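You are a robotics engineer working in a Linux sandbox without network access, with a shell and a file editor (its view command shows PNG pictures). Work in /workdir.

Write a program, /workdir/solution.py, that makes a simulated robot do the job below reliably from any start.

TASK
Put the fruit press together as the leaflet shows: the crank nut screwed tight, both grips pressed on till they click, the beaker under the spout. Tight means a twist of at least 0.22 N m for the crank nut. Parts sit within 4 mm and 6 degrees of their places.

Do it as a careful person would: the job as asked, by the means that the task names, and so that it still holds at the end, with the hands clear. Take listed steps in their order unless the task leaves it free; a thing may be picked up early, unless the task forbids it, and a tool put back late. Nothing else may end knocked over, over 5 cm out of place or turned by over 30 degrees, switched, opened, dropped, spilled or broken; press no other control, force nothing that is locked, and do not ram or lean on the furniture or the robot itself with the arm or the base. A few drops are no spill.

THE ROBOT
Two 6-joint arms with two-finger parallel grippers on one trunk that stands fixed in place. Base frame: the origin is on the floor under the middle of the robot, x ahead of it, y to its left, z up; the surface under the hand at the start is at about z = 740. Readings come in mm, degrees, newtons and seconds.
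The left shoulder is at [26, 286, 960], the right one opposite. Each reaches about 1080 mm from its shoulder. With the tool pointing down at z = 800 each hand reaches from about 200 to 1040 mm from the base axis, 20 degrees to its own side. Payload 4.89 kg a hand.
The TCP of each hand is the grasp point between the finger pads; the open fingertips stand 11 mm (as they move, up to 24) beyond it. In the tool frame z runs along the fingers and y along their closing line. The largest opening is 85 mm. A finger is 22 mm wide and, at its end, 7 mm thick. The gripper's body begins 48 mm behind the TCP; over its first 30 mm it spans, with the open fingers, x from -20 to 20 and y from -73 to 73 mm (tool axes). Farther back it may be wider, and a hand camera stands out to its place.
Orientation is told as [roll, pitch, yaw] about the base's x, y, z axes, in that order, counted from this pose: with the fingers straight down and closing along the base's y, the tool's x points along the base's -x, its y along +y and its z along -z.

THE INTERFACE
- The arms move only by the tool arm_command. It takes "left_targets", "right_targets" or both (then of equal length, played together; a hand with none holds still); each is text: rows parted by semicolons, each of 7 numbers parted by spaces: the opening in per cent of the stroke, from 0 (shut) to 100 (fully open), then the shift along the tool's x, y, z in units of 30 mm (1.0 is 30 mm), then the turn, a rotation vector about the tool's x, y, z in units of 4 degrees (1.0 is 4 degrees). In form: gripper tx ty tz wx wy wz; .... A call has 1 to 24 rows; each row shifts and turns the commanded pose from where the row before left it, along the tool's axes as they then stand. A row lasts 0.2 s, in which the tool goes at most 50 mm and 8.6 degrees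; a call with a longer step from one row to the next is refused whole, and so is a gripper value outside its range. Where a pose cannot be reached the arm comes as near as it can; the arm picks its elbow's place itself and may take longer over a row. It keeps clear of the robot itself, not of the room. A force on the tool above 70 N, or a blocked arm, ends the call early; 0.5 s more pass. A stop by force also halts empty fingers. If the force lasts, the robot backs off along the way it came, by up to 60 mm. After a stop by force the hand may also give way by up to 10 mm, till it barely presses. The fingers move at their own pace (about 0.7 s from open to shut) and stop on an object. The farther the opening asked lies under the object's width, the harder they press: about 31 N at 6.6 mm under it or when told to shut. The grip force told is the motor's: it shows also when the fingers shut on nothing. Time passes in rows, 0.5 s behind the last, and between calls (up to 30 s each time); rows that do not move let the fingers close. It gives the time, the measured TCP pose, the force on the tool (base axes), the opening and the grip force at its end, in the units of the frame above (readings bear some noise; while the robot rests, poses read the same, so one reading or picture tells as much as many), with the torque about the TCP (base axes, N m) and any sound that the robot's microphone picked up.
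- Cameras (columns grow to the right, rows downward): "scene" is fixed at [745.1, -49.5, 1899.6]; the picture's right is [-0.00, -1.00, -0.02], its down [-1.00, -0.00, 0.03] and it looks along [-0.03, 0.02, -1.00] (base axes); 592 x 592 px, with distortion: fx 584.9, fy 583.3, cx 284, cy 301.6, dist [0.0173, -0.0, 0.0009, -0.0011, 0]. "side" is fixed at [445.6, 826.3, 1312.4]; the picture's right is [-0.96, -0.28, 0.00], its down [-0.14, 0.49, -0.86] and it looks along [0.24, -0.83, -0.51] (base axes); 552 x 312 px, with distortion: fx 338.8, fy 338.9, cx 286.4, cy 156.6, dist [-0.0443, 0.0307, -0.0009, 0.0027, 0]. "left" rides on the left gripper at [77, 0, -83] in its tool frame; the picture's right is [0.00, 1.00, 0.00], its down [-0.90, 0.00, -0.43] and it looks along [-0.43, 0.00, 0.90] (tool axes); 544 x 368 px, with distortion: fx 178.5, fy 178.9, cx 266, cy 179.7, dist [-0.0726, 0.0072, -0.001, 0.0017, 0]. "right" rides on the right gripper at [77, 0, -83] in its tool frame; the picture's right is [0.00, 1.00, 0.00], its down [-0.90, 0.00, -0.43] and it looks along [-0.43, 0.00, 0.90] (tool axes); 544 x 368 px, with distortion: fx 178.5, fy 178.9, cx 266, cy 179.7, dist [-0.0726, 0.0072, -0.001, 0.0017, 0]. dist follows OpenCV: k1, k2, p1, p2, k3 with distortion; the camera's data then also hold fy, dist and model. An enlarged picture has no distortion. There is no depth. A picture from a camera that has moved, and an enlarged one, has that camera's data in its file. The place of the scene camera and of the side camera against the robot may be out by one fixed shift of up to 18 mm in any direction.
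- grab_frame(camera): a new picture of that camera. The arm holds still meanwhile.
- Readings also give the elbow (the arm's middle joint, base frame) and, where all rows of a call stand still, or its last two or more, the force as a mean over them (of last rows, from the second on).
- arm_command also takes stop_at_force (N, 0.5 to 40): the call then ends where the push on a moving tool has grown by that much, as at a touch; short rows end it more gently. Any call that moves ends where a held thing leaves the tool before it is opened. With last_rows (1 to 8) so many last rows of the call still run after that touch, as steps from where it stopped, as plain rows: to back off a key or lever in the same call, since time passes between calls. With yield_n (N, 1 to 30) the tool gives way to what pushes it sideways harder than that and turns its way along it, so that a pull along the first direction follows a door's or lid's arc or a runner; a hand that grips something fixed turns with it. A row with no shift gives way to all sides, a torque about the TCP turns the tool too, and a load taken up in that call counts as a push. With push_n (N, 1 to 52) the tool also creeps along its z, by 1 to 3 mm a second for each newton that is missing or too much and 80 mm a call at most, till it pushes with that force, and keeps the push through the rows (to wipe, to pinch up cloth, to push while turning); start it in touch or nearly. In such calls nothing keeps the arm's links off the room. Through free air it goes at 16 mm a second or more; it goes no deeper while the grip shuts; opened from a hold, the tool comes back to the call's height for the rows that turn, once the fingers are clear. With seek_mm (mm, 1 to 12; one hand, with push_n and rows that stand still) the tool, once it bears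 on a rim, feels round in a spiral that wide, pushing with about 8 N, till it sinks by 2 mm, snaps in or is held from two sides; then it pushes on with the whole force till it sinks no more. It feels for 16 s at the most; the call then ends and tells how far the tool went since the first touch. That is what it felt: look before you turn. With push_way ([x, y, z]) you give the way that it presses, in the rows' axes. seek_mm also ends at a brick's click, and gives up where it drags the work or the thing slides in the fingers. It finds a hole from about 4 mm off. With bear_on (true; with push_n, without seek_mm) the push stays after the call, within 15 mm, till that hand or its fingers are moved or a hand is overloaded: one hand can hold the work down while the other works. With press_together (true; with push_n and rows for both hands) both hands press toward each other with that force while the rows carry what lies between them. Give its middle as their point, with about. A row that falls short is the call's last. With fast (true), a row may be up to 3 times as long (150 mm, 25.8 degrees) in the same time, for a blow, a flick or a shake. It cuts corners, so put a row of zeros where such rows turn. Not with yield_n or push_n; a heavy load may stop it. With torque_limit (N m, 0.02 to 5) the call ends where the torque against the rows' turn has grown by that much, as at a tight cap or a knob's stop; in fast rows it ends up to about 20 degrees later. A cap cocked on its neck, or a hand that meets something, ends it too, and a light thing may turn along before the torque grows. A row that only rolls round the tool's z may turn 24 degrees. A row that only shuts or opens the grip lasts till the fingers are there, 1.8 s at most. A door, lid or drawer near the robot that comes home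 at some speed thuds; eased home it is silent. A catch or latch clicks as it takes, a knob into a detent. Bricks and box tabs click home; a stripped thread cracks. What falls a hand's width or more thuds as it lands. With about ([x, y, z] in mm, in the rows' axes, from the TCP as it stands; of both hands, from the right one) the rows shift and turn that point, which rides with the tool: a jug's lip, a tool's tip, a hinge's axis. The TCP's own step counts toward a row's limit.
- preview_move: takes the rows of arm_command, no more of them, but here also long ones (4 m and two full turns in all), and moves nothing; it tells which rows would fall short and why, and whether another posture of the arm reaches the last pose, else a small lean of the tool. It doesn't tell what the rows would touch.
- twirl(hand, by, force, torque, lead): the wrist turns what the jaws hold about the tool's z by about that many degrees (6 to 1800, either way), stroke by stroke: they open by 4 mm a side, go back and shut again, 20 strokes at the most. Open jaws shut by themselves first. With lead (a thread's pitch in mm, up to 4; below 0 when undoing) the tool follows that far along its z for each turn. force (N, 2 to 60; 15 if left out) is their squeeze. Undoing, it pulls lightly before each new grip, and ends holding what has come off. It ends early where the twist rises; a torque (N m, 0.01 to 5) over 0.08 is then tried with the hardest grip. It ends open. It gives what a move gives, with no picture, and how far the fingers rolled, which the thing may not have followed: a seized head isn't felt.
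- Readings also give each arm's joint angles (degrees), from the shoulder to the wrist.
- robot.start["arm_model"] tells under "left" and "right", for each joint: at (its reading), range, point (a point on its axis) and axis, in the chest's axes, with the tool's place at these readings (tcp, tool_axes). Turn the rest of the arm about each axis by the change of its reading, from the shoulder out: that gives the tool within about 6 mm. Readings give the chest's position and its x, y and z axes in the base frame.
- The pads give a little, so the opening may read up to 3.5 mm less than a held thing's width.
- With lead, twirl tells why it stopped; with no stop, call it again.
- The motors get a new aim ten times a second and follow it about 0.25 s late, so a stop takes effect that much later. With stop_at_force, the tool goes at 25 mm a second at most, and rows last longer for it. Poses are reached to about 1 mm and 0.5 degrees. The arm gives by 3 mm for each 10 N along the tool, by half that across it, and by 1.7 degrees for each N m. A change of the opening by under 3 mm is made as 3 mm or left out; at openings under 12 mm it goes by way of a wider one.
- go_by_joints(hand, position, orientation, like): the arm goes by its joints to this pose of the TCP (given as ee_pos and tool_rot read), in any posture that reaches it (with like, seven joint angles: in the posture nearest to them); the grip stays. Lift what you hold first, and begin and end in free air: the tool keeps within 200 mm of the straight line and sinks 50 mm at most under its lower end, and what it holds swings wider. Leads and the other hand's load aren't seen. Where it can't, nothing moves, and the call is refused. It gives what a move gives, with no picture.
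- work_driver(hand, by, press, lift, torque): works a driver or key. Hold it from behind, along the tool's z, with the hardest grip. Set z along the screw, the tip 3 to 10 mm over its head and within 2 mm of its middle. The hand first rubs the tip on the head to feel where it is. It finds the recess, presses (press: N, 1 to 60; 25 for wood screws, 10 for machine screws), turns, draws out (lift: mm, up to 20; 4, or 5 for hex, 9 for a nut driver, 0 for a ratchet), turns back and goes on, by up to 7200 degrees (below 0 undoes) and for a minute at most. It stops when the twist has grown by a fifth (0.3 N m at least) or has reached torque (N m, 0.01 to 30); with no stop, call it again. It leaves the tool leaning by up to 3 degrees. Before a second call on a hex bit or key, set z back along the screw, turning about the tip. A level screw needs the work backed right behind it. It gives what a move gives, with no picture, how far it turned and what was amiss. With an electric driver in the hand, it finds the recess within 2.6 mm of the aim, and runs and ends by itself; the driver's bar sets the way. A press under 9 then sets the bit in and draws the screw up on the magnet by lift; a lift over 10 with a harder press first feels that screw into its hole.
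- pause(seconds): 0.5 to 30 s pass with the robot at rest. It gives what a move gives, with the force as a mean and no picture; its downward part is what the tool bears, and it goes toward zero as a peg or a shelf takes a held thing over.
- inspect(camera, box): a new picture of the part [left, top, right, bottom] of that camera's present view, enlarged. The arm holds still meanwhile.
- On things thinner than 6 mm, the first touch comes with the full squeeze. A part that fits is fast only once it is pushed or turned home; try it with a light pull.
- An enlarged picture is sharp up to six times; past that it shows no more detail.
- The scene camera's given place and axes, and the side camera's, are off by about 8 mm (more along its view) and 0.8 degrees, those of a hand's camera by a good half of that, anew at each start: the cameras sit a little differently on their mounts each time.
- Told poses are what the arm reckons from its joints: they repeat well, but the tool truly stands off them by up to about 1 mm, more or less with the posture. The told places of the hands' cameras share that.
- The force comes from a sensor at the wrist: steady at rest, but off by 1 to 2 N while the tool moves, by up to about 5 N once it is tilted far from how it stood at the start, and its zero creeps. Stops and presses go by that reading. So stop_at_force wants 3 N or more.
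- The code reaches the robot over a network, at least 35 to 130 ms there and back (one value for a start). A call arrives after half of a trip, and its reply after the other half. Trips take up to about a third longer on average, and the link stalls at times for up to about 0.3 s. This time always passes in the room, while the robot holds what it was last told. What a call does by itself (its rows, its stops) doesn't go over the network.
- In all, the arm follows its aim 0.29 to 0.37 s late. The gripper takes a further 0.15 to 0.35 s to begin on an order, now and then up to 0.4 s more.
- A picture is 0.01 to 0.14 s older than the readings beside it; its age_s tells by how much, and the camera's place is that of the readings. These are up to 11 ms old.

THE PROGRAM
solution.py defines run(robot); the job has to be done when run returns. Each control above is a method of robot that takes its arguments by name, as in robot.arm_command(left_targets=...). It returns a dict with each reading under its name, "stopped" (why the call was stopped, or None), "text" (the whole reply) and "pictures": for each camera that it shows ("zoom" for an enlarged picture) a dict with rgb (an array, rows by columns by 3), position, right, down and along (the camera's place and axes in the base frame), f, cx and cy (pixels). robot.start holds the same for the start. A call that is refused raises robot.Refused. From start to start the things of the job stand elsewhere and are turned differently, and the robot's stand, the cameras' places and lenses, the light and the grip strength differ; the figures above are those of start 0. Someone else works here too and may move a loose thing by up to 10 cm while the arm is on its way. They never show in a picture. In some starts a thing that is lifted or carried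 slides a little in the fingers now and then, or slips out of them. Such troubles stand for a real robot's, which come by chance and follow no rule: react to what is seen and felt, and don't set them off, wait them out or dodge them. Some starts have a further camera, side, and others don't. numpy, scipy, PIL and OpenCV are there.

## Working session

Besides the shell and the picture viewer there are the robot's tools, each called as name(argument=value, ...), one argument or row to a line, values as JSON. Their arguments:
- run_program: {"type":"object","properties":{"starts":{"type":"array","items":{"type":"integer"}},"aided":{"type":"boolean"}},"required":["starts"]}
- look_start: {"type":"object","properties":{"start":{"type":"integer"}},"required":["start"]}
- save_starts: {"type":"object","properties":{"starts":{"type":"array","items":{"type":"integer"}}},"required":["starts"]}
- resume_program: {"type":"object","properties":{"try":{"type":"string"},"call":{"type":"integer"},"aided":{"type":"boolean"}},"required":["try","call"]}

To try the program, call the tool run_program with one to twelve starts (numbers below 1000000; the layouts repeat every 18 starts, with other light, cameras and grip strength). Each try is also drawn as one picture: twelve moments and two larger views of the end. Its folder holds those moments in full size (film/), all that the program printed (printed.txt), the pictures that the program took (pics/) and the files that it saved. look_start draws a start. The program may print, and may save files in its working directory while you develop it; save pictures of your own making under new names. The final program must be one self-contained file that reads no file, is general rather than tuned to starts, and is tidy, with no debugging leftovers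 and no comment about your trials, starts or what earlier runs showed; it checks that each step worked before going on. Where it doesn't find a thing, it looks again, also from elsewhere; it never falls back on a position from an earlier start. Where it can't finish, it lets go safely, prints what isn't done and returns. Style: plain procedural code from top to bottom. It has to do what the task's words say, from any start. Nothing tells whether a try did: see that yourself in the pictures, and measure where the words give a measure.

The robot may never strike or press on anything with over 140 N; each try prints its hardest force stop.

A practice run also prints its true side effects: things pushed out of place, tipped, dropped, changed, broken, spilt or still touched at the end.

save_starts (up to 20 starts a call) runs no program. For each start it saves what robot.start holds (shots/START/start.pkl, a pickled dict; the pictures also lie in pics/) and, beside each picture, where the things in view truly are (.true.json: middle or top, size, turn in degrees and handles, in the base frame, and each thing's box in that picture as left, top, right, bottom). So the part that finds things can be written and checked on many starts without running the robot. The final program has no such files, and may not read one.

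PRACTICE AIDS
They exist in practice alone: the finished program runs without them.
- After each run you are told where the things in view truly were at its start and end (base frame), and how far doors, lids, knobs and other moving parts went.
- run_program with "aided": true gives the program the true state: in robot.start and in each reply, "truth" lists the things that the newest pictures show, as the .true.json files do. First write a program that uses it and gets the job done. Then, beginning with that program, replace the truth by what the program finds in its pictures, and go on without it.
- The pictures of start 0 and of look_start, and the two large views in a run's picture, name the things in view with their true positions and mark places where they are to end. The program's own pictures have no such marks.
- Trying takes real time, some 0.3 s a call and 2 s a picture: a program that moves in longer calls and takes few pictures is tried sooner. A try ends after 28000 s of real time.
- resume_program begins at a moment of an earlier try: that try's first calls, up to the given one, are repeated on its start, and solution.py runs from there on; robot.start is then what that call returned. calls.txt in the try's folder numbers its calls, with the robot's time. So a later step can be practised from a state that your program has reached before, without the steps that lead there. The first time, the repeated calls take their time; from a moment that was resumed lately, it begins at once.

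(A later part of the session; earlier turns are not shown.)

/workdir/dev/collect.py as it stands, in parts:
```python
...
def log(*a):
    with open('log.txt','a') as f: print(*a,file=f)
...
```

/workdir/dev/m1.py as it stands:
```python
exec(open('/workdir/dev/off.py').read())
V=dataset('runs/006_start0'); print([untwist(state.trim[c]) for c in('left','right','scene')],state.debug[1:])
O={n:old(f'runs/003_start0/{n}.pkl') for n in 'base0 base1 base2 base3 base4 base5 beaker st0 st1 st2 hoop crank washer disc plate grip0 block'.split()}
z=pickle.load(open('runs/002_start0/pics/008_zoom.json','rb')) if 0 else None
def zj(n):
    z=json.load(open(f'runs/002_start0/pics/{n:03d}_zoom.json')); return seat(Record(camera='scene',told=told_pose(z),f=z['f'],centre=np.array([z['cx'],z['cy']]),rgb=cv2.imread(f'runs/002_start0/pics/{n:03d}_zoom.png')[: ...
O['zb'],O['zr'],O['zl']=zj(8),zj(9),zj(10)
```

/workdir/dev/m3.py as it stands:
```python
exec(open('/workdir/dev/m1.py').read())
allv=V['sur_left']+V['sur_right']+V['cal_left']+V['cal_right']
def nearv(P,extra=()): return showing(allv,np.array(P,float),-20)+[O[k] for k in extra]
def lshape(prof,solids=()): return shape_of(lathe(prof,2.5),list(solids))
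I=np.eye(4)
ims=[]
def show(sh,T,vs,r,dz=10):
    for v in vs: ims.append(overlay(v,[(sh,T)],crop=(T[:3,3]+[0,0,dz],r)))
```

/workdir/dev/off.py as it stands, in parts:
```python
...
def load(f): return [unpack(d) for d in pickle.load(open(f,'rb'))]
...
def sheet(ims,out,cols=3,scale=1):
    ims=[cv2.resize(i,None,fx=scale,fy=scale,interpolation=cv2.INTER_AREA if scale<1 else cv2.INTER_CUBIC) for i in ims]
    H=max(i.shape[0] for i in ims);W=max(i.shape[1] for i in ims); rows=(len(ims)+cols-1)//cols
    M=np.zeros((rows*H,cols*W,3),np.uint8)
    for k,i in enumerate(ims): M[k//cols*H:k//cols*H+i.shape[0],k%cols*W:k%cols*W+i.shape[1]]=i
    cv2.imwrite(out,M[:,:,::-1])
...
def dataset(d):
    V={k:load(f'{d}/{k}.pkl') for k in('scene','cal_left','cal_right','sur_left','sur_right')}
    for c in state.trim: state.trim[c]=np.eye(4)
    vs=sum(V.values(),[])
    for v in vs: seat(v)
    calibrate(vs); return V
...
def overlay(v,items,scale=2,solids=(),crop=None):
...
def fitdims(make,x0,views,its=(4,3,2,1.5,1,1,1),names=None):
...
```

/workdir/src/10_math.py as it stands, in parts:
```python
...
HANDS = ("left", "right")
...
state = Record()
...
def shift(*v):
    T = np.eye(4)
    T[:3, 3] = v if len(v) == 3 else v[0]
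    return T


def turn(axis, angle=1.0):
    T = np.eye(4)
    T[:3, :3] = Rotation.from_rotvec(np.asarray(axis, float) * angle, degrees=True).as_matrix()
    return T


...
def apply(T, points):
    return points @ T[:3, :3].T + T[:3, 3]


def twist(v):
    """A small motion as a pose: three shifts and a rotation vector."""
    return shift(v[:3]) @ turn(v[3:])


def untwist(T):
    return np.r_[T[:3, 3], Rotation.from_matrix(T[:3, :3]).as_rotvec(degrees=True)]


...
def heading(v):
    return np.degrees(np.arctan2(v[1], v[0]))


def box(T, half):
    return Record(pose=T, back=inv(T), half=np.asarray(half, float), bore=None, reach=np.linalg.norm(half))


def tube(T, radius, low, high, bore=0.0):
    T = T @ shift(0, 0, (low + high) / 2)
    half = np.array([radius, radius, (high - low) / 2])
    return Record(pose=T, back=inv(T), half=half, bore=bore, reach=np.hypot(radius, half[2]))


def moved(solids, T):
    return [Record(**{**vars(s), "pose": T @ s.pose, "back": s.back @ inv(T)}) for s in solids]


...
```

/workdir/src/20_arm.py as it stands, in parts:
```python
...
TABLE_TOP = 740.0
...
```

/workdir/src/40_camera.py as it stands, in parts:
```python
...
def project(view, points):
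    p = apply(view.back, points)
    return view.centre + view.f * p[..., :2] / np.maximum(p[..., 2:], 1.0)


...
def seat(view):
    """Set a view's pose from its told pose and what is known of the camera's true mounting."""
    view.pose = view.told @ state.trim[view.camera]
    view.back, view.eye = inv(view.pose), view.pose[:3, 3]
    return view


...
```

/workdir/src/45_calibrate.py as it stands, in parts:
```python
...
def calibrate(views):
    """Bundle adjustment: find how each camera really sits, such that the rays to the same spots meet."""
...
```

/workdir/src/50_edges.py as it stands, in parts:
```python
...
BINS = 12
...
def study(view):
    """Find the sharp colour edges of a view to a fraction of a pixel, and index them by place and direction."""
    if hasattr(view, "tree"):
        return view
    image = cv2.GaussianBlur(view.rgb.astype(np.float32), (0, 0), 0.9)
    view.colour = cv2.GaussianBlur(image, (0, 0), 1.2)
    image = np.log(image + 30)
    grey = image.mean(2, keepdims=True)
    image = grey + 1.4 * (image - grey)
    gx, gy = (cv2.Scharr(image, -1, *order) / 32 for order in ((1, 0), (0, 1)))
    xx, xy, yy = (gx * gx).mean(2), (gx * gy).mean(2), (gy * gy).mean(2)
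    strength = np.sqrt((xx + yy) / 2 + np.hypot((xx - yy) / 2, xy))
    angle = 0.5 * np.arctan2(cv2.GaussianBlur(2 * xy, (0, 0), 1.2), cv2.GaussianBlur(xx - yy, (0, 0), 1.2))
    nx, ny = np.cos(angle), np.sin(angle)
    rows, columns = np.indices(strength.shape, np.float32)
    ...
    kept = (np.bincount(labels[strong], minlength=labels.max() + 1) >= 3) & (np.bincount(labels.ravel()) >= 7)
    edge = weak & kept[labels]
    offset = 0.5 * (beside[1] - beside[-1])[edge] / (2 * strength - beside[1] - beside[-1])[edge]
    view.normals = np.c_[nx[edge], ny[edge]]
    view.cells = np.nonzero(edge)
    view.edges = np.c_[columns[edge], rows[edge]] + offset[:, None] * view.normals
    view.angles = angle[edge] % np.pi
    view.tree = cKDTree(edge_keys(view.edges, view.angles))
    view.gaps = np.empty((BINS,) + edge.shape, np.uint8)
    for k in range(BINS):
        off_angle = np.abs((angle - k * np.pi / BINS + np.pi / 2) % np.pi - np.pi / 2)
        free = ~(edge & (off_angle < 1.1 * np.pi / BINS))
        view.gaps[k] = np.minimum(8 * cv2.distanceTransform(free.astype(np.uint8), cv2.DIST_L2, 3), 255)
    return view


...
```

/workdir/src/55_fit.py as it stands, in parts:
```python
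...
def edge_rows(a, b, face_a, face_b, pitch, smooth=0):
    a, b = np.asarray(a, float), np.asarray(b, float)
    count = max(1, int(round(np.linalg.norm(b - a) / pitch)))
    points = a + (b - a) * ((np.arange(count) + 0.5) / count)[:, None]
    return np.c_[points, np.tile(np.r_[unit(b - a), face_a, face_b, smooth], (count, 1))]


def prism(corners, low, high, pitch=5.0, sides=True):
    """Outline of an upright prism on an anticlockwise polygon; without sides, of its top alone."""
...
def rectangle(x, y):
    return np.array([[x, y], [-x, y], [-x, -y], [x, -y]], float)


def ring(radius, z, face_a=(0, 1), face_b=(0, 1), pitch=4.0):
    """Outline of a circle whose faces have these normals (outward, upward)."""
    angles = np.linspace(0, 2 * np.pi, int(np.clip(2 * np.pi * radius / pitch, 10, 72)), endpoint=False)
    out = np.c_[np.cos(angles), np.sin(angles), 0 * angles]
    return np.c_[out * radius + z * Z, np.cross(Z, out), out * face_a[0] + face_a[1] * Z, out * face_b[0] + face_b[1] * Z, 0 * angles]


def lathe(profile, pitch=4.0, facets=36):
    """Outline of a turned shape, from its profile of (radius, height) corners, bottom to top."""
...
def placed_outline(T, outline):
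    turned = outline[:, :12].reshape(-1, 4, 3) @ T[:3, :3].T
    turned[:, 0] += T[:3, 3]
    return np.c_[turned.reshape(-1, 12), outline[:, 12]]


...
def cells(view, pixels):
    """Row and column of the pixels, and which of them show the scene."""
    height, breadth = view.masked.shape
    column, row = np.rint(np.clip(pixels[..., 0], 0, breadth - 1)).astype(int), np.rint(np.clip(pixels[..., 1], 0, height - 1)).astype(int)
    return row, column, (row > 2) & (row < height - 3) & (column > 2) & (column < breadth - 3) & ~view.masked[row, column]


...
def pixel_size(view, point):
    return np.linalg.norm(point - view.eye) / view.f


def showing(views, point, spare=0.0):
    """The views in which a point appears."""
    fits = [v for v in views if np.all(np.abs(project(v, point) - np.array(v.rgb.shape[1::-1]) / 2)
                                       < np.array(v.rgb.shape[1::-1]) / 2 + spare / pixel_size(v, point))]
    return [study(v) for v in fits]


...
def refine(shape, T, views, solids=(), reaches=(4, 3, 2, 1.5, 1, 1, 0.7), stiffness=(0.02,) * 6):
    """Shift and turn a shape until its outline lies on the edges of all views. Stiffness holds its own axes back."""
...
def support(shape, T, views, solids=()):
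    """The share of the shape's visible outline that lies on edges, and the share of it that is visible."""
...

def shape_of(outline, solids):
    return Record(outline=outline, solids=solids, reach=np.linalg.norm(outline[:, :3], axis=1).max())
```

View /workdir/tmp/c.png

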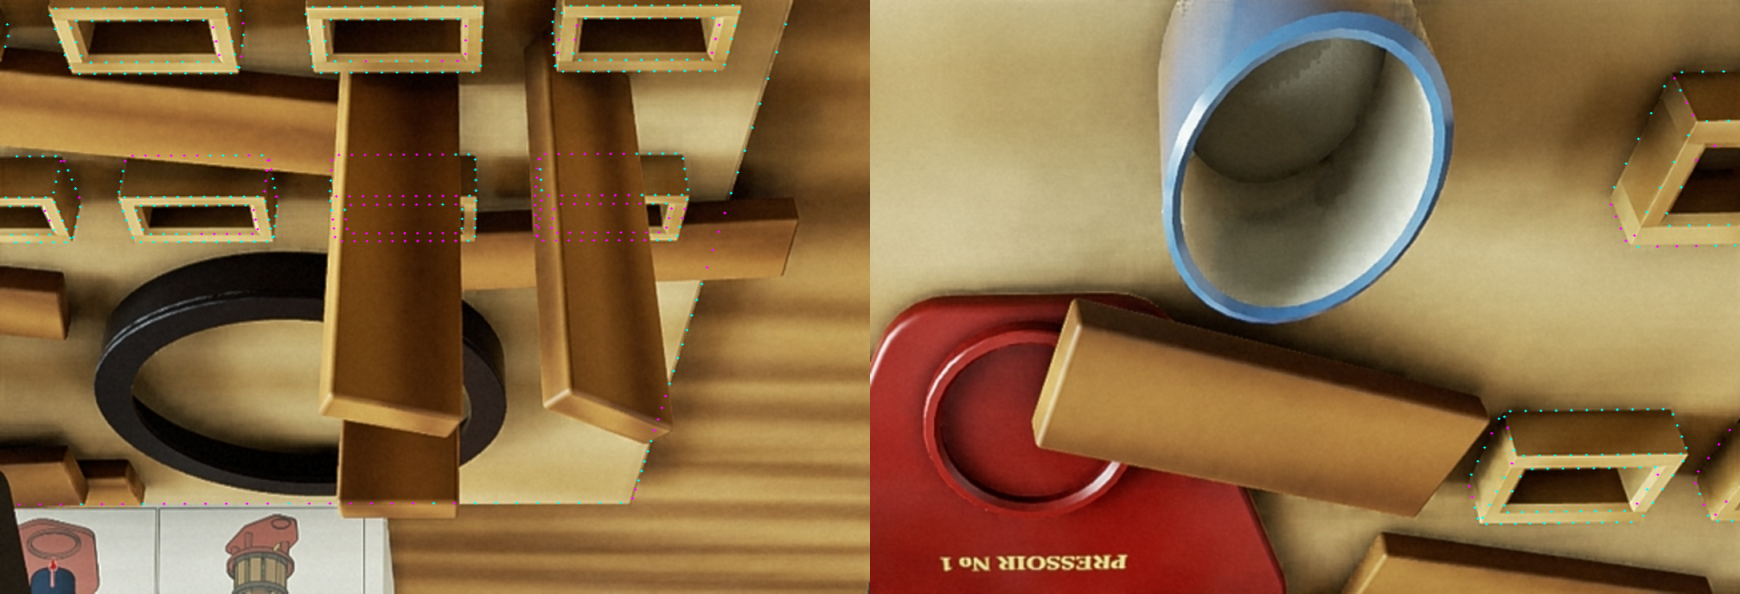

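```bash
cd /workdir
python3 - <<'E'
import re
p='/workdir/src/50_edges.py'; s=open(p).read()
a=s.index("    view.gaps = np.empty"); b=s.index("    return view\n\n\ndef edge_keys")
s=s[:a]+'''    view.pull = []
    blur = max(1.2, 1.25 * view.f / max(150.0, view.eye[2] - 770))
    for k in range(BINS):
        alike = np.abs((view.angles - k * np.pi / BINS + np.pi / 2) % np.pi - np.pi / 2) < 1.1 * np.pi / BINS
        free = np.ones(((edge.shape[0] + 1) // 2, (edge.shape[1] + 1) // 2), np.uint8)
        free[view.cells[0][alike] // 2, view.cells[1][alike] // 2] = 0
        close = np.exp(-np.minimum(cv2.distanceTransform(free, cv2.DIST_L2, 3), 50) / blur)
        view.pull.append((close - cv2.blur(close, (int(10 * blur) | 1,) * 2)) * ~view.masked[::2, ::2])
    view.pull = np.rint(100 * np.array(view.pull)).astype(np.int8)
'''+s[b:]
open(p,'w').write(s)
E
cat > src/60_shapes.py <<'E'


# ---------------------------------------------------------------- the parts, each in its own frame with z along its axis

HOME = np.eye(4)
FLOOR, SOCKET_TOP, SOCKET_RADIUS, SPINDLE_TOP, RING_PLACE, PIN_PLACE = 64.0, 84.0, 65.0, 213.0, 130.0, 52.0


def turned_part(profile, solids, rings=()):
    return shape_of(np.vstack([lathe(profile)] + [ring(*r) for r in rings]), solids)


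def press_shape():
    decagon = np.array([apply(turn(Z, 18 + 36 * k), X)[:2] for k in range(10)]) / np.cos(np.radians(18))
    foot = np.array([[-75, -80], [72, -80], [162, -28], [162, 28], [72, 80], [-75, 80]], float)
    outline = [lathe([(0, 63), (92, 63), (92, 77.5), (87.5, 77.5), (87.5, FLOOR)]), prism(56.3 * decagon, FLOOR, SOCKET_TOP, sides=False),
               prism(foot, 0, 6, sides=False), lathe([(7, FLOOR), (7, 122)]), ring(3.75, SPINDLE_TOP, pitch=1.5)]
    outline += [placed_outline(turn(Z, 36 * k) @ shift(SOCKET_RADIUS, 0, 0), prism(rectangle(8.5, 18.7), FLOOR, SOCKET_TOP, sides=False)) for k in range(10)]
    outline += [placed_outline(shift(RING_PLACE, 0, 0), ring(r, z)) for r, z in ((26, 10), (23, 8.5))]
    solids = [tube(HOME, 92, 58, FLOOR), tube(HOME, 92, FLOOR, 77.5, 87.5), tube(HOME, 75, FLOOR, SOCKET_TOP, 57), tube(HOME, 7, FLOOR, SPINDLE_TOP),
              box(shift(-1.5, 0, 3), [73.5, 80, 3]), box(shift(116, 0, 3), [46, 28, 3]), tube(shift(RING_PLACE, 0, 0), 26, 6, 10, 23),
              box(shift(102, 0, 66), [12, 4.5, 4.5]), box(shift(117, 0, 62), [4.5, 4.5, 7])]
    for side in (-1, 1):
        solids += [box(shift(117, 54 * side, 3) @ turn(Z, -30 * side) @ shift(0, -24 * side, 0), [52, 24, 3])]
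        solids += [tube(shift(x, 55 * side, 0), 10, 6, 58) for x in (-42, 42)]
    return shape_of(np.vstack(outline), solids)


def board_shape():
    outline, solids = [prism(rectangle(175, 430), -12, 0, 12, sides=False)], [box(shift(0, 0, -6), [175, 430, 6])]
    for x, y in itertools.product((-140, -68), range(142, 400, 62)):
        outline += [placed_outline(shift(x, y, 0), prism(rectangle(a, b), 0, 16, 7, sides=False)) for a, b in ((11, 21.5), (7, 17.5))]
        solids += [box(shift(x + side, y, 8), [2.5, 21.5, 8]) for side in (-8.5, 8.5)] + [box(shift(x, y + side, 8), [11, 2.5, 8]) for side in (-19, 19)]
    return shape_of(np.vstack(outline), solids)


def crank_shape():
    outline, solids = [lathe([(0, 0), (16, 0), (16, 26), (7, 26), (7, 24)])], [tube(HOME, 16, 0, 26, 7), box(shift(0, 0, 9), [PIN_PLACE, 5, 5])]
    for T in (HOME, turn(Z, 180)):
        pin = T @ shift(PIN_PLACE, 0, 0)
        outline += [placed_outline(pin, lathe([(0, 4), (11, 4), (11, 14), (0, 14)])), placed_outline(pin, ring(2.8, 26))]
        outline += [placed_outline(T, edge_rows([16, 5 * side, z], [42, 5 * side, z], Y * side, Z * np.sign(z - 9), 4)) for side in (-1, 1) for z in (4, 14)]
        solids += [tube(pin, 11, 4, 14), tube(pin, 4, 14, 26)]
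    return shape_of(np.vstack(outline), solids)


PRESS, BOARD = press_shape(), board_shape()
SHAPES = {
    "disc": turned_part([(0, 0), (54, 0), (54, 6), (16, 6), (16, 20), (9.5, 20), (7.5, 18)], [tube(HOME, 54, 0, 6, 7.5), tube(HOME, 16, 6, 20, 7.5)],
                        [(r, 6) for r in (23.2, 24.8, 32.2, 33.8, 40.2, 41.8, 48.2, 49.8)]),
    "plate": turned_part([(0, 0), (54, 0), (54, 8), (21, 8), (21, 26), (9.5, 26), (7.5, 24)], [tube(HOME, 54, 0, 8, 7.5), tube(HOME, 21, 8, 26, 7.5)]),
    "block": turned_part([(0, 0), (24, 0), (24, 36), (9.7, 36), (7.7, 34)], [tube(HOME, 24, 0, 36, 7.5)], [(7.7, 34)]),
    "stave": shape_of(prism(rectangle(15.3, 4.8), -54.8, 54.8), [box(HOME, [15.5, 5, 55])]),
    "hoop": turned_part([(74, 0), (77.3, 0), (77.3, 19), (64, 19), (64, 15)], [tube(HOME, 77.3, 0, 19, 73), tube(HOME, 77.3, 15, 19, 64)]),
    "washer": turned_part([(0, 0), (20, 0), (20, 10), (9.7, 10), (7.7, 8)], [tube(HOME, 20, 0, 10, 7.5)], [(7.7, 8)]),
    "crank": crank_shape(),
    "grip": shape_of(np.vstack([lathe([(0, 0), (10, 0), (10, 11.5), (11.6, 26), (10.4, 34), (4, 38.5), (0, 38.5)], 3), ring(4, 0, (0, -1), (0, -1))]),
                     [tube(HOME, 10, 0, 16, 4), tube(HOME, 11.4, 16, 33), tube(HOME, 7, 33, 38.5)]),
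    "beaker": turned_part([(0, 0), (22, 0), (22.5, 40), (20.3, 40), (19.5, 3), (0, 3)], [tube(HOME, 22.3, 0, 40, 20), tube(HOME, 22, 0, 3)]),
}
COUNTS = {"disc": 1, "plate": 1, "block": 2, "stave": 10, "hoop": 1, "washer": 1, "crank": 1, "grip": 2, "beaker": 1}
E
cat > src/65_search.py <<'E'


# ---------------------------------------------------------------- searching pictures for shapes

def rate(shape, poses, views, count):
    """For many poses at once, how well about count pieces of the shape's outline match the edges of the views."""
    rows = shape.outline[np.random.default_rng(count).permutation(len(shape.outline))].astype(np.float32)
    poses, total, weight = poses.astype(np.float32), np.zeros(len(poses)), np.full(len(poses), 0.5 * count)
    smooth = rows[rows[:, 12] > 0]
    rows = np.vstack([rows[rows[:, 12] == 0][:count], smooth[:len(smooth) * count // max(count, len(rows) - len(smooth))]])
    for view in views:
        size = np.array(view.rgb.shape[1::-1])
        spare = 0.5 * shape.reach / pixel_size(view, poses[0, :3, 3])
        which = np.flatnonzero(np.all(np.abs(project(view, poses[:, :3, 3]) - size / 2) < size / 2 + spare, 1))
        if len(which) == 0:
            continue
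        C = view.back.astype(np.float32)[:3] @ poses[which]
        eye = -np.einsum("nji,nj->ni", C[:, :, :3], C[:, :, 3])
        a, b = (eye @ rows[:, k:k + 3].T > (rows[:, k:k + 3] * rows[:, :3]).sum(1) for k in (6, 9))
        n, m = np.nonzero((a ^ b) | (a & (rows[:, 12] == 0)))
        if len(n) == 0:
            continue
        p, d = ((C[:, :, :3].reshape(-1, 3) @ rows[:, k:k + 3].T).reshape(len(C), 3, -1)[n, :, m] for k in (0, 3))
        p = p + C[n, :, 3]
        x, y = p[:, 0] / p[:, 2], p[:, 1] / p[:, 2]
        bins = (cv2.phase(y * d[:, 2] - d[:, 1], d[:, 0] - x * d[:, 2])[:, 0] * (BINS / np.pi) + 0.5).astype(int) % BINS
        column, row = ((view.f * v + c + 0.5) / 2 for v, c in zip((x, y), view.centre))
        inside = (column > 0) & (column < size[0] // 2) & (row > 0) & (row < size[1] // 2)
        pull = study(view).pull[bins[inside], row[inside].astype(int), column[inside].astype(int)]
        total[which] += np.bincount(n[inside], pull, len(which))
        weight[which] += np.bincount(n[inside], minlength=len(which))
    return total / weight / 100


def best_of(shape, poses, views, count, keep):
    scores = np.concatenate([rate(shape, poses[i:i + 8000], views, count) for i in range(0, len(poses), 8000)])
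    return poses[np.argsort(-scores)[:keep]]


def distinct(shape, poses, keep, spacing):
    """The first poses that differ from all before them."""
    marks = np.concatenate([poses[:, :3, 3], np.einsum("nij,j,nkj->nik", poses[:, :3, :3], shape.spread, poses[:, :3, :3]).reshape(-1, 9)], 1)
    chosen, left = [], np.arange(len(poses))
    while len(left) and len(chosen) < keep:
        chosen.append(left[0])
        left = left[np.linalg.norm(marks[left] - marks[left[0]], axis=1) > spacing]
    return poses[chosen]


def jiggle(shape, poses, views, sizes, tries=40):
    """Improve each pose by trying small random changes; the best ones come first."""
    random = np.random.default_rng(1)
    for size in sizes:
        steps = random.normal(size=(tries, 6)) * size * np.r_[1, 1, 1, 57.3 / shape.levers]
        steps = np.array([shift(shape.middle) @ twist(v) @ shift(-shape.middle) for v in steps * (np.arange(tries) > 0)[:, None]])
        options = poses[:, None] @ steps
        scores = rate(shape, options.reshape(-1, 4, 4), views, 60).reshape(len(poses), tries)
        poses = options[np.arange(len(poses)), scores.argmax(1)][np.argsort(-scores.max(1))]
    return poses


def spread_over(places, orientations):
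    poses = np.tile(np.array(orientations, np.float32), (len(places), 1, 1, 1))
    poses[:, :, :3, 3] += places[:, None]
    return poses.reshape(-1, 4, 4)


def level_grid(low, high, pitch, z):
    return np.stack(np.meshgrid(np.arange(low[0], high[0], pitch), np.arange(low[1], high[1], pitch), [z], indexing="ij"), -1).reshape(-1, 3)


def best_fit(shape, poses, views, solids=()):
    fits = [refine(shape, T.astype(float), views, solids, stiffness=(0.02, 0.02, 0.02, 1e5, 1e5, 0.02)) for T in poses]
    scores = [support(shape, T, views, solids)[0] for T in fits]
    return fits[np.argmax(scores)], max(scores)


def find_press(views, rough):
    places = level_grid(rough - 36, rough + 36, 3, TABLE_TOP + 12)
    poses = best_of(PRESS, spread_over(places, [turn(Z, 180)]), views, 60, 4)
    poses = best_of(PRESS, spread_over(poses[:, :3, 3], [turn(Z, yaw) for yaw in range(0, 360, 2)]), views, 400, 4)
    return best_fit(PRESS, poses, views)


def find_board(views, press):
    middle = press[:3, 3] - 50 * X
    poses = spread_over(level_grid(middle - 90, middle + 90, 4, press[2, 3]), [turn(Z, yaw) for yaw in (-2, -1, 0, 1, 2)])
    poses = best_of(BOARD, best_of(BOARD, poses, views, 30, 600), views, 300, 3)
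    return best_fit(BOARD, poses, views, moved(PRESS.solids, press))
E
python3 - <<'E'
p='/workdir/src/55_fit.py'; s=open(p).read()
a=s.index("def shape_of")
s=s[:a]+'''def shape_of(outline, solids):
    points = outline[:, :3]
    middle, half = (points.max(0) + points.min(0)) / 2, (points.max(0) - points.min(0)) / 2
    levers = np.hypot(np.roll(half, 1), np.roll(half, 2))
    return Record(outline=outline, solids=solids, reach=np.linalg.norm(points, axis=1).max(), middle=middle, spread=np.round(half), levers=levers)
'''
open(p,'w').write(s)
E
cat >> dev/off.py <<'E'
def dsdir(i): return f'/workdir/runs/00{6 if i<12 else 7}_start{i}'
def cached(i):
    import os
    f=f'/workdir/tmp/trim{i}.pkl'
    if not os.path.exists(f):
        V=dataset(dsdir(i)); pickle.dump(state.trim,open(f,'wb')); return V
    state.trim=pickle.load(open(f,'rb'))
    return {k:load(f'{dsdir(i)}/{k}.pkl') for k in('scene','cal_left','cal_right','sur_left','sur_right')}
E
cat > dev/t2.py <<'E'
exec(open('/workdir/dev/off.py').read())
for i in map(int,sys.argv[1:]):
    V=cached(i); vs=sum(V.values(),[]); t=time.time()
    for v in vs: study(v)
    t1=time.time()
    rough=np.array(re.findall(r'press \[(.*?)\]',open(dsdir(i)+'/log.txt').read())[0].split(),float)
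    P,s=find_press(vs,rough); t2=time.time(); B,sb=find_board(vs,P); t3=time.time()
    pickle.dump((P,B),open(f'tmp/pb{i}.pkl','wb'))
    print(i,rough[:2],P[:3,3],round(heading(P[:3,0]),1),round(s,2),B[:3,3],round(heading(B[:3,0]),2),round(sb,2),(P-B)[:2,3],np.round([t1-t,t2-t1,t3-t2],1),flush=True)
E
sed -i '1s/.*/import glob,pickle,sys,time,json,re/' dev/off.py
export OMP_NUM_THREADS=1 OPENBLAS_NUM_THREADS=1; (python3 dev/t2.py 0 1 2 3 4 5 6 7 8 > tmp/o1 2>&1 &  python3 dev/t2.py 9 10 11 12 13 14 15 16 17 > tmp/o2 2>&1; wait); cat tmp/o1 tmp/o2
```

```text
0 [798.  -4.] [800.46 -19.43 751.15] -179.9 0.47 [750.47 -19.14 751.7 ] -0.03 0.61 [49.99 -0.29] [2.1 1.4 1.5]
1 [686.  80.] [698.93  79.87 751.35] -180.0 0.45 [649.44  80.26 751.06] -0.07 0.47 [49.49 -0.39] [2.2 1.6 1.8]
2 [442.  40.] [450.83  28.83 751.13] 180.0 0.52 [400.89  29.62 750.7 ] -0.01 0.59 [49.94 -0.79] [2.3 1.7 1.8]
3 [754.  24.] [749.97  29.51 751.43] 179.9 0.5 [699.39  29.36 751.03] 0.03 0.55 [50.58  0.15] [2.2 1.6 1.7]
4 [754. 128.] [750.22 130.38 751.81] -180.0 0.46 [699.52 130.12 751.51] 0.06 0.54 [50.7   0.26] [2.2 1.6 1.7]
5 [378.  72.] [386.86  86.81 751.02] 176.2 0.07 [377.6   80.5  752.51] 0.02 0.27 [9.26 6.31] [2.2 1.7 1.8]
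6 [790.  64.] [799.73  78.64 751.52] 179.8 0.49 [749.86  79.17 751.55] -0.1 0.5 [49.87 -0.53] [2.3 1.6 1.7]
7 [806.  84.] [800.71  78.95 751.42] -180.0 0.44 [750.75  80.23 752.17] 0.06 0.56 [49.95 -1.29] [2.1 1.5 1.7]
8 [734. 128.] [749.21 130.34 751.89] 179.9 0.48 [695.07 129.05 752.25] -0.76 0.35 [54.14  1.28] [2.1 1.6 1.7]
9 [446.  24.] [449.89  29.3  751.43] 179.9 0.45 [400.18  29.09 751.05] 0.02 0.56 [49.71  0.21] [2.2 1.6 1.7]
10 [554.  96.] [550.28  80.32 751.59] 179.9 0.54 [499.83  80.43 752.41] 0.06 0.57 [50.45 -0.11] [2.2 1.6 1.7]
11 [510.  92.] [500.29  79.58 751.27] 179.8 0.52 [450.23  80.18 751.66] -0.02 0.57 [50.06 -0.6 ] [2.2 1.7 1.7]
12 [546.  32.] [549.67  29.52 751.43] 179.9 0.48 [499.85  30.11 750.88] -0.09 0.59 [49.81 -0.59] [2.3 1.8 1.8]
13 [690.  60.] [699.83  80.02 751.6 ] 179.9 0.5 [649.99  80.27 751.42] -0.01 0.59 [49.84 -0.24] [2.3 1.7 2. ]
14 [454.  32.] [451.18  29.15 750.72] -180.0 0.46 [401.54  30.37 750.19] -0.02 0.56 [49.63 -1.23] [2.4 1.9 2. ]
15 [458.  80.] [449.37  80.13 751.18] 179.9 0.53 [399.16  80.96 751.1 ] -0.04 0.53 [50.21 -0.83] [2.4 1.8 1.8]
16 [518.  80.] [499.99  80.08 751.37] -180.0 0.49 [450.13  79.74 751.03] -0.06 0.57 [49.86  0.34] [2.3 1.7 1.9]
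17 [658.  12.] [649.89  29.57 751.59] 179.9 0.5 [600.2   29.92 751.46] -0.07 0.59 [49.69 -0.35] [2.2 1.7 1.8]
```

```bash
cd /workdir; cat > dev/t1.py <<'E'
exec(open('/workdir/dev/m3.py').read())
P,B=pickle.load(open('tmp/pb0.pkl','rb'))
sets={'sur':V['sur_left']+V['sur_right'],'surL':V['sur_left'],'surR':V['sur_right'],'cal':V['cal_left']+V['cal_right'],'scene':V['scene'],'closeP':[O[k] for k in ('base0','base1','base2','base3','base5')],'closeB':[O[k] for k in ('st0','st1','st2','beaker')]}
st=(0.02, 0.02, 0.02, 1e5, 1e5, 0.02)
for k,vs in sets.items():
    p=refine(PRESS,P,vs,stiffness=st); b=refine(BOARD,B,vs,stiffness=st)
    print(k,p[:3,3],support(PRESS,p,vs),b[:3,3],support(BOARD,b,vs))
P=refine(PRESS,P,sets['closeP'],stiffness=st)
sheet([overlay(v,[(PRESS,P)],3,crop=None) for v in (V['cal_left'][0],O['base1'])],'tmp/a.png',1,0.8)
V5=cached(5); sheet([v.rgb for v in V5['scene']],'tmp/b.png',4,0.5)
E
python3 dev/t1.py; cat runs/006_start5/log.txt | head -3
```

```text
[array([ 0.23,  4.37,  2.48, -0.59, -0.38,  0.36]), array([-0.16,  1.63, -5.87,  0.08,  0.31, -0.31]), array([ -2.21,   2.35, -18.13,   0.16,   0.8 ,   0.1 ])] (array([[0.35, 0.31, 0.27, 0.05, 0.05, 0.03],
       [0.42, 0.41, 0.28, 0.06, 0.06, 0.04],
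       [1.48, 2.26, 0.66, 0.11, 0.07, 0.03]]), np.float64(0.4301635402096923), 698)
sur [800.51 -19.6  751.05] (np.float64(0.43846901687636236), 1.0) [750.46 -19.37 751.93] (np.float64(0.5873603841766584), 1.0)
surL [800.63 -19.72 750.92] (np.float64(0.4071995933775955), 1.0) [750.56 -19.21 752.05] (np.float64(0.5561258041164534), 1.0)
surR [800.38 -19.21 750.83] (np.float64(0.46935592008053306), 1.0) [750.28 -20.03 751.45] (np.float64(0.7524835451987826), 1.0)
cal [800.33 -19.49 751.23] (np.float64(0.5376545561436678), 1.0) [749.95 -17.96 751.81] (np.float64(0.7986335378638835), 1.0)
scene [800.45 -19.21 744.94] (np.float64(0.4622999677301589), 1.0) [750.57 -19.12 751.65] (np.float64(0.6321516039809573), 1.0)
closeP [800.98 -19.46 752.53] (np.float64(0.47542201112361704), 1.0) [749.61 -19.46 752.91] (np.float64(0.6035203269410099), 1.0)
closeB [803.79 -18.43 747.44] (np.float64(0.34991549511844633), 1.0) [749.76 -19.41 753.13] (np.float64(0.6796738420924082), 1.0)
start 1798749004.5758617
press [378.  72. 815.] 0.16166007905138335
cal left 38 0 1 [ 38.2 -13.5 133.5 148.9 110.7  32.7]
```

View /workdir/tmp/a.png

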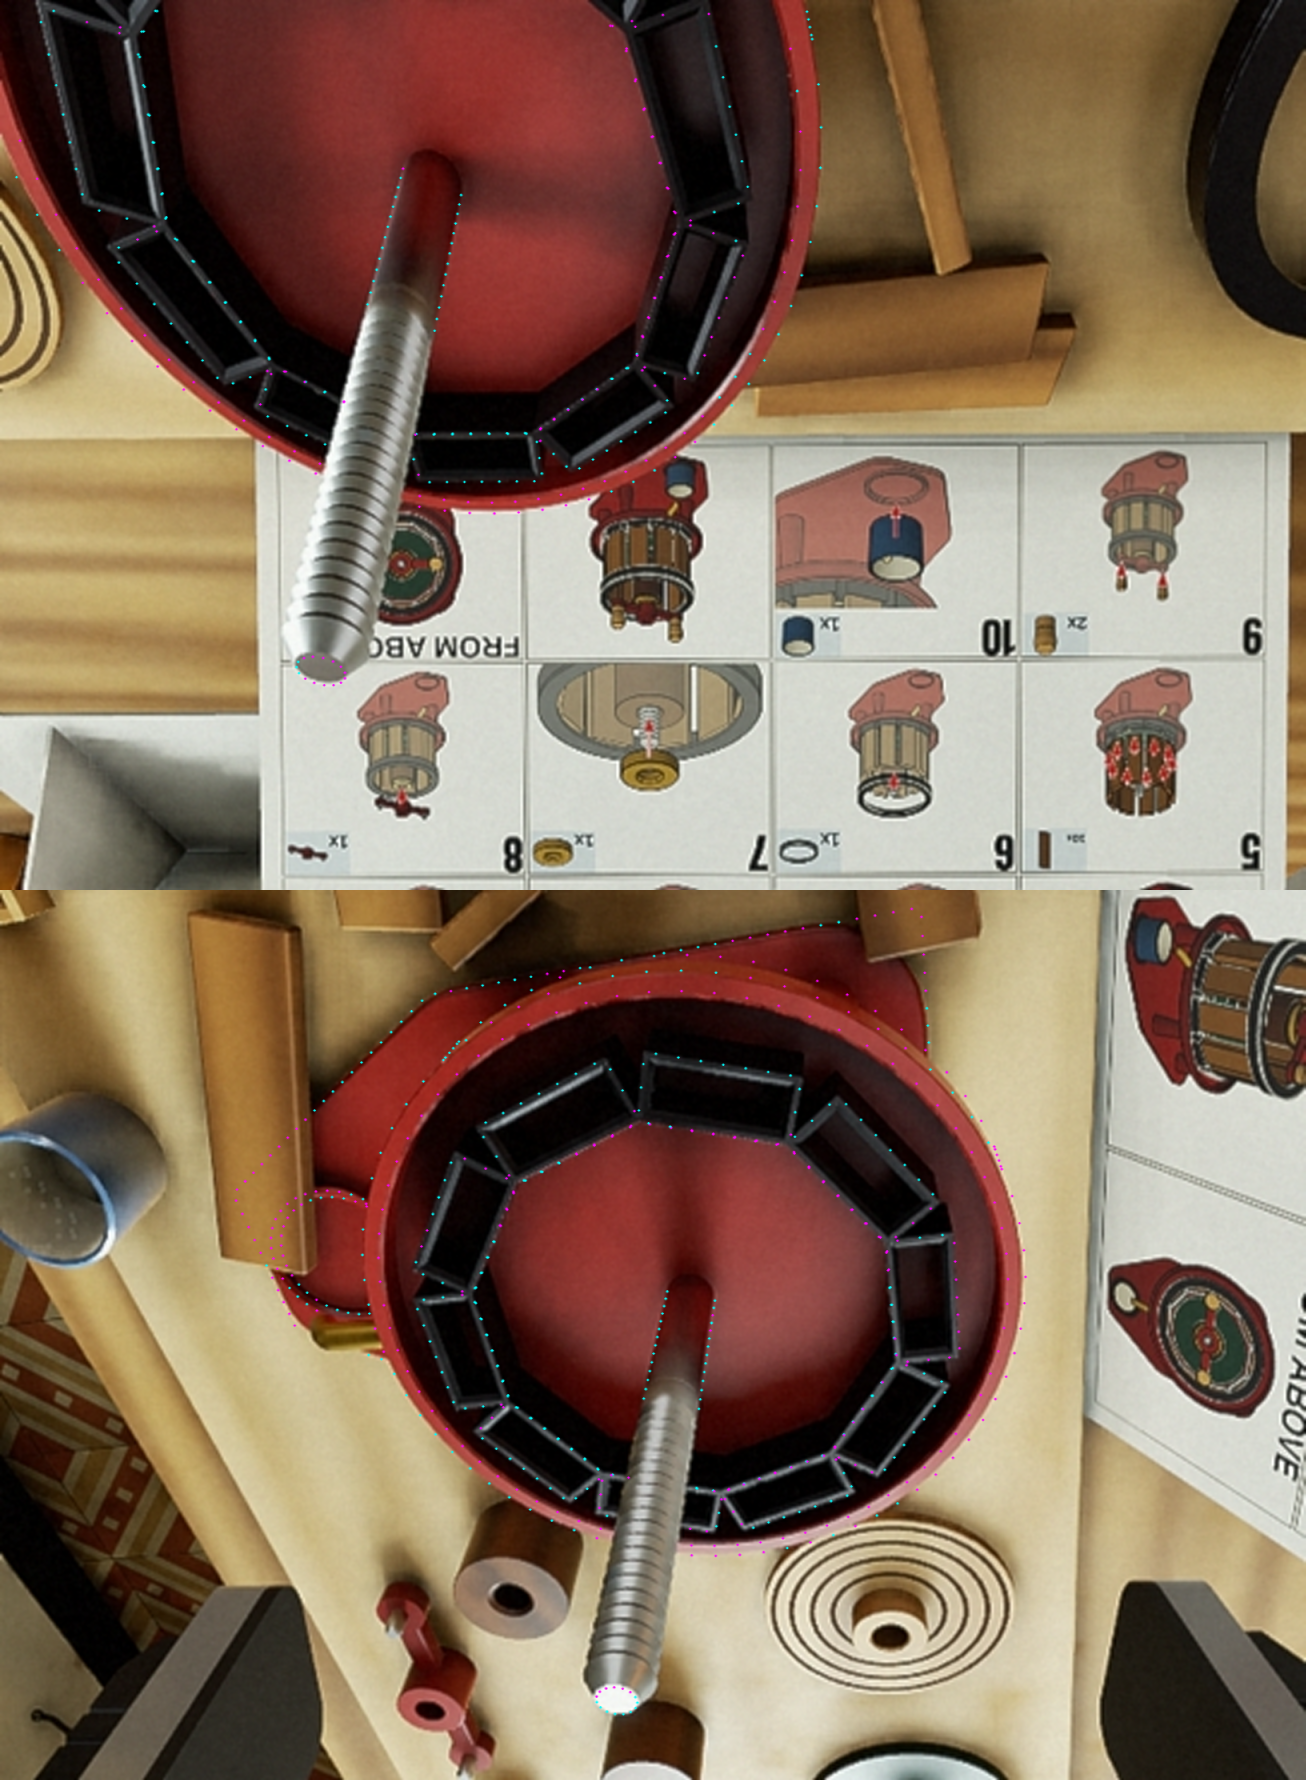

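View /workdir/tmp/b.png

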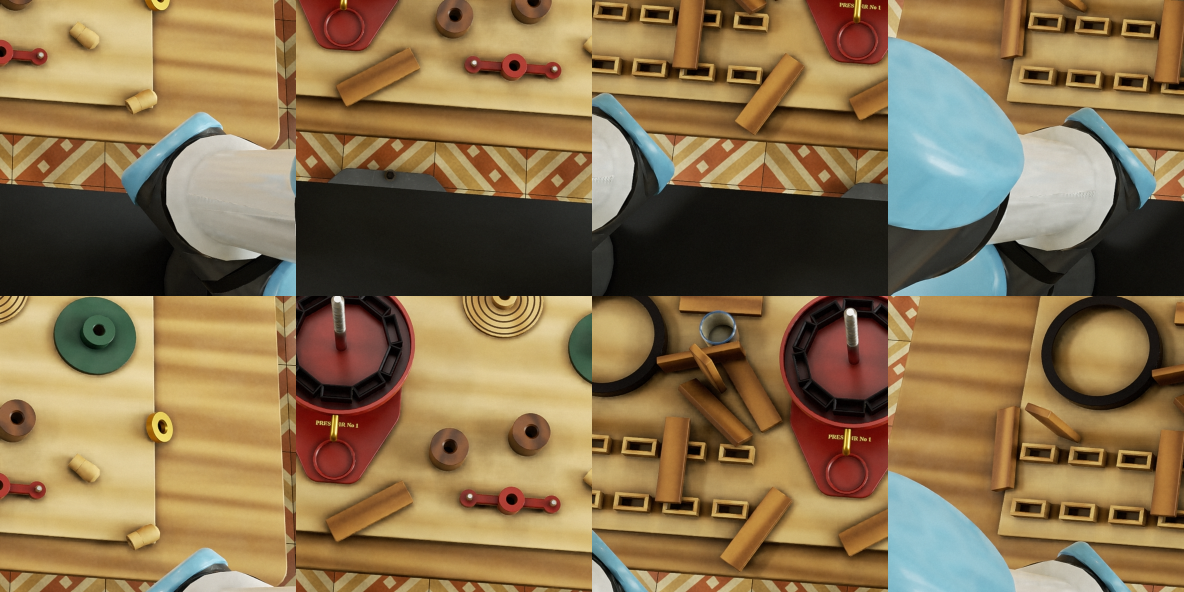

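```bash
cd /workdir; cat > dev/t1.py <<'E'
exec(open('/workdir/dev/m3.py').read())
P,B=pickle.load(open('tmp/pb0.pkl','rb'))
sets={'sur':V['sur_left']+V['sur_right'],'cal':V['cal_left']+V['cal_right'],'closeP':[O[k] for k in ('base0','base1','base2','base3','base5')],'closeB':[O[k] for k in ('st0','st1','st2','beaker')]}
vs=sum(V.values(),[])+[O[k] for k in O if k[0]!='z']
print([(k,O[k].camera,round(O[k].f),O[k].eye.round()) for k in O])
st=(0.02, 0.02, 0.02, 1e5, 1e5, 0.02)
for v in vs: v.f0=v.f
for s in (0.99,0.995,1,1.005,1.01):
    for v in vs:
        if v.camera in HANDS: v.f=v.f0*s
    for c in state.trim: state.trim[c]=np.eye(4)
    for v in vs: seat(v)
    calibrate(vs); print(s,untwist(state.trim['left']),untwist(state.trim['right']),state.debug[2:],np.abs(state.debug[0]).mean(0)*100)
    print('   ',[refine(BOARD,B,w,stiffness=st)[:3,3] for k,w in sets.items()])
E
python3 dev/t1.py
```

```text
[array([ 0.23,  4.37,  2.48, -0.59, -0.38,  0.36]), array([-0.16,  1.63, -5.87,  0.08,  0.31, -0.31]), array([ -2.21,   2.35, -18.13,   0.16,   0.8 ,   0.1 ])] (array([[0.35, 0.31, 0.27, 0.05, 0.05, 0.03],
       [0.42, 0.41, 0.28, 0.06, 0.06, 0.04],
       [1.48, 2.26, 0.66, 0.11, 0.07, 0.03]]), np.float64(0.4301635402096923), 698)
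[('base0', 'left', 492, array([ 728.,   99., 1128.])), ('base1', 'left', 450, array([ 854.,  130., 1091.])), ('base2', 'left', 492, array([498., -20., 970.])), ('base3', 'left', 789, array([498., -19., 970.])), ('base4', 'left', 959, array([498., -19., 970.])), ('base5', 'left', 1268, array([498., -19., 970.])), ('beaker', 'left', 600, array([498., -19., 970.])), ('st0', 'left', 725, array([407., 320., 983.])), ('st1', 'left', 1018, array([407., 320., 983.])), ('st2', 'left', 1219, array([407., 320., 983.])), ('hoop', 'left', 1167, array([408., 320., 983.])), ('crank', 'right', 938, array([ 422., -302.,  917.])), ('washer', 'right', 1542, array([ 422., -302.,  917.])), ('disc', 'right', 1533, array([ 422., -302.,  917.])), ('plate', 'right', 1533, array([ 422., -302.,  917.])), ('grip0', 'right', 1251, array([ 422., -302.,  917.])), ('block', 'right', 1720, array([ 422., -302.,  917.])), ('zb', 'scene', 2302, array([ 743.,  -48., 1918.])), ('zr', 'scene', 1818, array([ 743.,  -48., 1918.])), ('zl', 'scene', 1740, array([ 743.,  -48., 1918.]))]
0.99 [-0.03  5.12  6.16 -0.44 -0.35  0.37] [-0.44  1.7  -2.46  0.1   0.36 -0.31] (np.float64(0.43560424105569034), 871) [4.11 4.48 3.7  0.85 0.68 0.27]
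    [array([750.35, -19.57, 751.78]), array([749.44, -18.05, 752.37]), array([750.24, -19.54, 751.81]), array([750.56, -19.42, 752.55])]
0.995 [ 0.05  4.95  4.33 -0.48 -0.36  0.36] [-0.55  1.8  -4.14  0.1   0.38 -0.31] (np.float64(0.40562568324911513), 867) [3.7  4.51 2.9  0.83 0.61 0.26]
    [array([750.4 , -19.49, 751.8 ]), array([749.58, -17.99, 752.23]), array([749.95, -19.44, 752.23]), array([750.4 , -19.39, 752.72])]
1 [ 0.08  4.83  2.49 -0.51 -0.36  0.36] [-0.64  2.   -5.79  0.13  0.39 -0.32] (np.float64(0.39100902000349425), 875) [3.58 4.64 2.08 0.81 0.6  0.26]
    [array([750.44, -19.41, 751.86]), array([749.79, -17.92, 752.  ]), array([749.71, -19.41, 752.65]), array([750.02, -19.42, 752.95])]
1.005 [ 0.06  4.71  0.72 -0.53 -0.35  0.36] [-0.75  2.21 -7.41  0.15  0.41 -0.32] (np.float64(0.39712034549536696), 880) [3.75 4.76 2.08 0.81 0.64 0.26]
    [array([750.48, -19.35, 751.88]), array([749.99, -17.87, 751.76]), array([749.58, -19.42, 752.95]), array([749.63, -19.46, 753.18])]
1.01 [ 0.08  4.61 -1.06 -0.56 -0.36  0.36] [-0.87  2.38 -9.05  0.17  0.43 -0.32] (np.float64(0.4177597349525652), 881) [4.   4.98 3.06 0.83 0.71 0.3 ]
    [array([750.53, -19.28, 751.92]), array([750.18, -17.85, 751.58]), array([749.48, -19.49, 753.2 ]), array([749.08, -19.54, 753.49])]
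```

```bash
cd /workdir; cat > dev/t1.py <<'E'
exec(open('/workdir/dev/off.py').read())
I=np.eye(4)
def deca(a): return np.array([apply(turn(Z,18+36*k),X*a/np.cos(np.radians(18))) for k in range(10)])[:,:2]
for i in (0,3,10,15):
    V=cached(i); P,B=pickle.load(open(f'tmp/pb{i}.pkl','rb'))
    def mk(x):
        R,ri,zr,zb,a0,zs,zf,h0,h1,hw,cx,r0,r1,zc,zt,st,sr,fx0,fy,fx1,fx2,fy2=x[3:]
        o=[lathe([(0,zb),(R,zb),(R,zr),(ri,zr),(ri,zf),(0,zf)],3),prism(deca(a0),zf,zs,3,False),prism(deca(a0),zf,zf,3,False)]
        o+=[placed_outline(turn(Z,36*k)@shift((h0+h1)/2,0,0),prism(rectangle((h1-h0)/2,hw),zf,zs,3,False)) for k in range(10)]
        o+=[placed_outline(shift(cx,0,0),lathe([(r1,zt),(r1,zc),(r0,zc),(r0,zt),(0,zt)],3)),lathe([(sr,zf),(sr,120)],3),ring(3.75,st,pitch=1)]
        o+=[prism(np.array([[fx0,-fy],[fx1,-fy],[fx2,-fy2],[fx2,fy2],[fx1,fy],[fx0,fy]]),0,zt,3,False)]
        so=[tube(I,R,zb,zf),tube(I,R,zb,zr,ri),tube(I,7,zf,st),tube(I,74,zf,zs,58)]
        return shape_of(np.vstack(o),so),shift(x[0],x[1],B[2,3])@turn(Z,x[2])
    vs=showing(V['sur_left']+V['sur_right']+V['cal_left']+V['cal_right'],P[:3,3]+80*Z,0)
    x=fitdims(mk,[P[0,3],P[1,3],180,91,86,78,64,56.3,84.5,64.5,57,73,18,130,23,26,10,6,212,7,-75,80,72,162,28],vs,(1.5,1,1,1)); print(i,x)
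E
python3 dev/t1.py
```

```text
0 [800.48 -19.34 180.13  91.33  86.    77.88  65.98  56.55  83.58  66.57  56.75  73.08  17.8  130.39  22.84  25.98   9.25   5.09 212.6    7.   -74.84  79.76  71.3  161.82  28.36]
3 [749.81  29.5  180.16  91.1   85.88  78.4   65.91  56.37  84.31  66.79  56.63  73.47  18.05 130.62  23.24  26.25   9.06   5.14 213.44   6.93 -74.22  80.33  70.   163.16  29.56]
10 [550.27  80.21 180.06  91.28  86.08  77.48  64.77  56.42  83.8   65.82  56.69  73.53  17.7  130.1   23.26  25.7    9.86   5.46 212.86   6.86 -75.16  79.87  71.53 160.34  30.56]
15 [449.43  80.31 180.1   91.21  86.03  78.45  66.9   56.52  84.01  65.67  56.75  73.11  18.   130.64  23.19  26.12   9.98   5.77 213.51   7.02 -75.16  79.81  71.52 162.43  28.  ]
```

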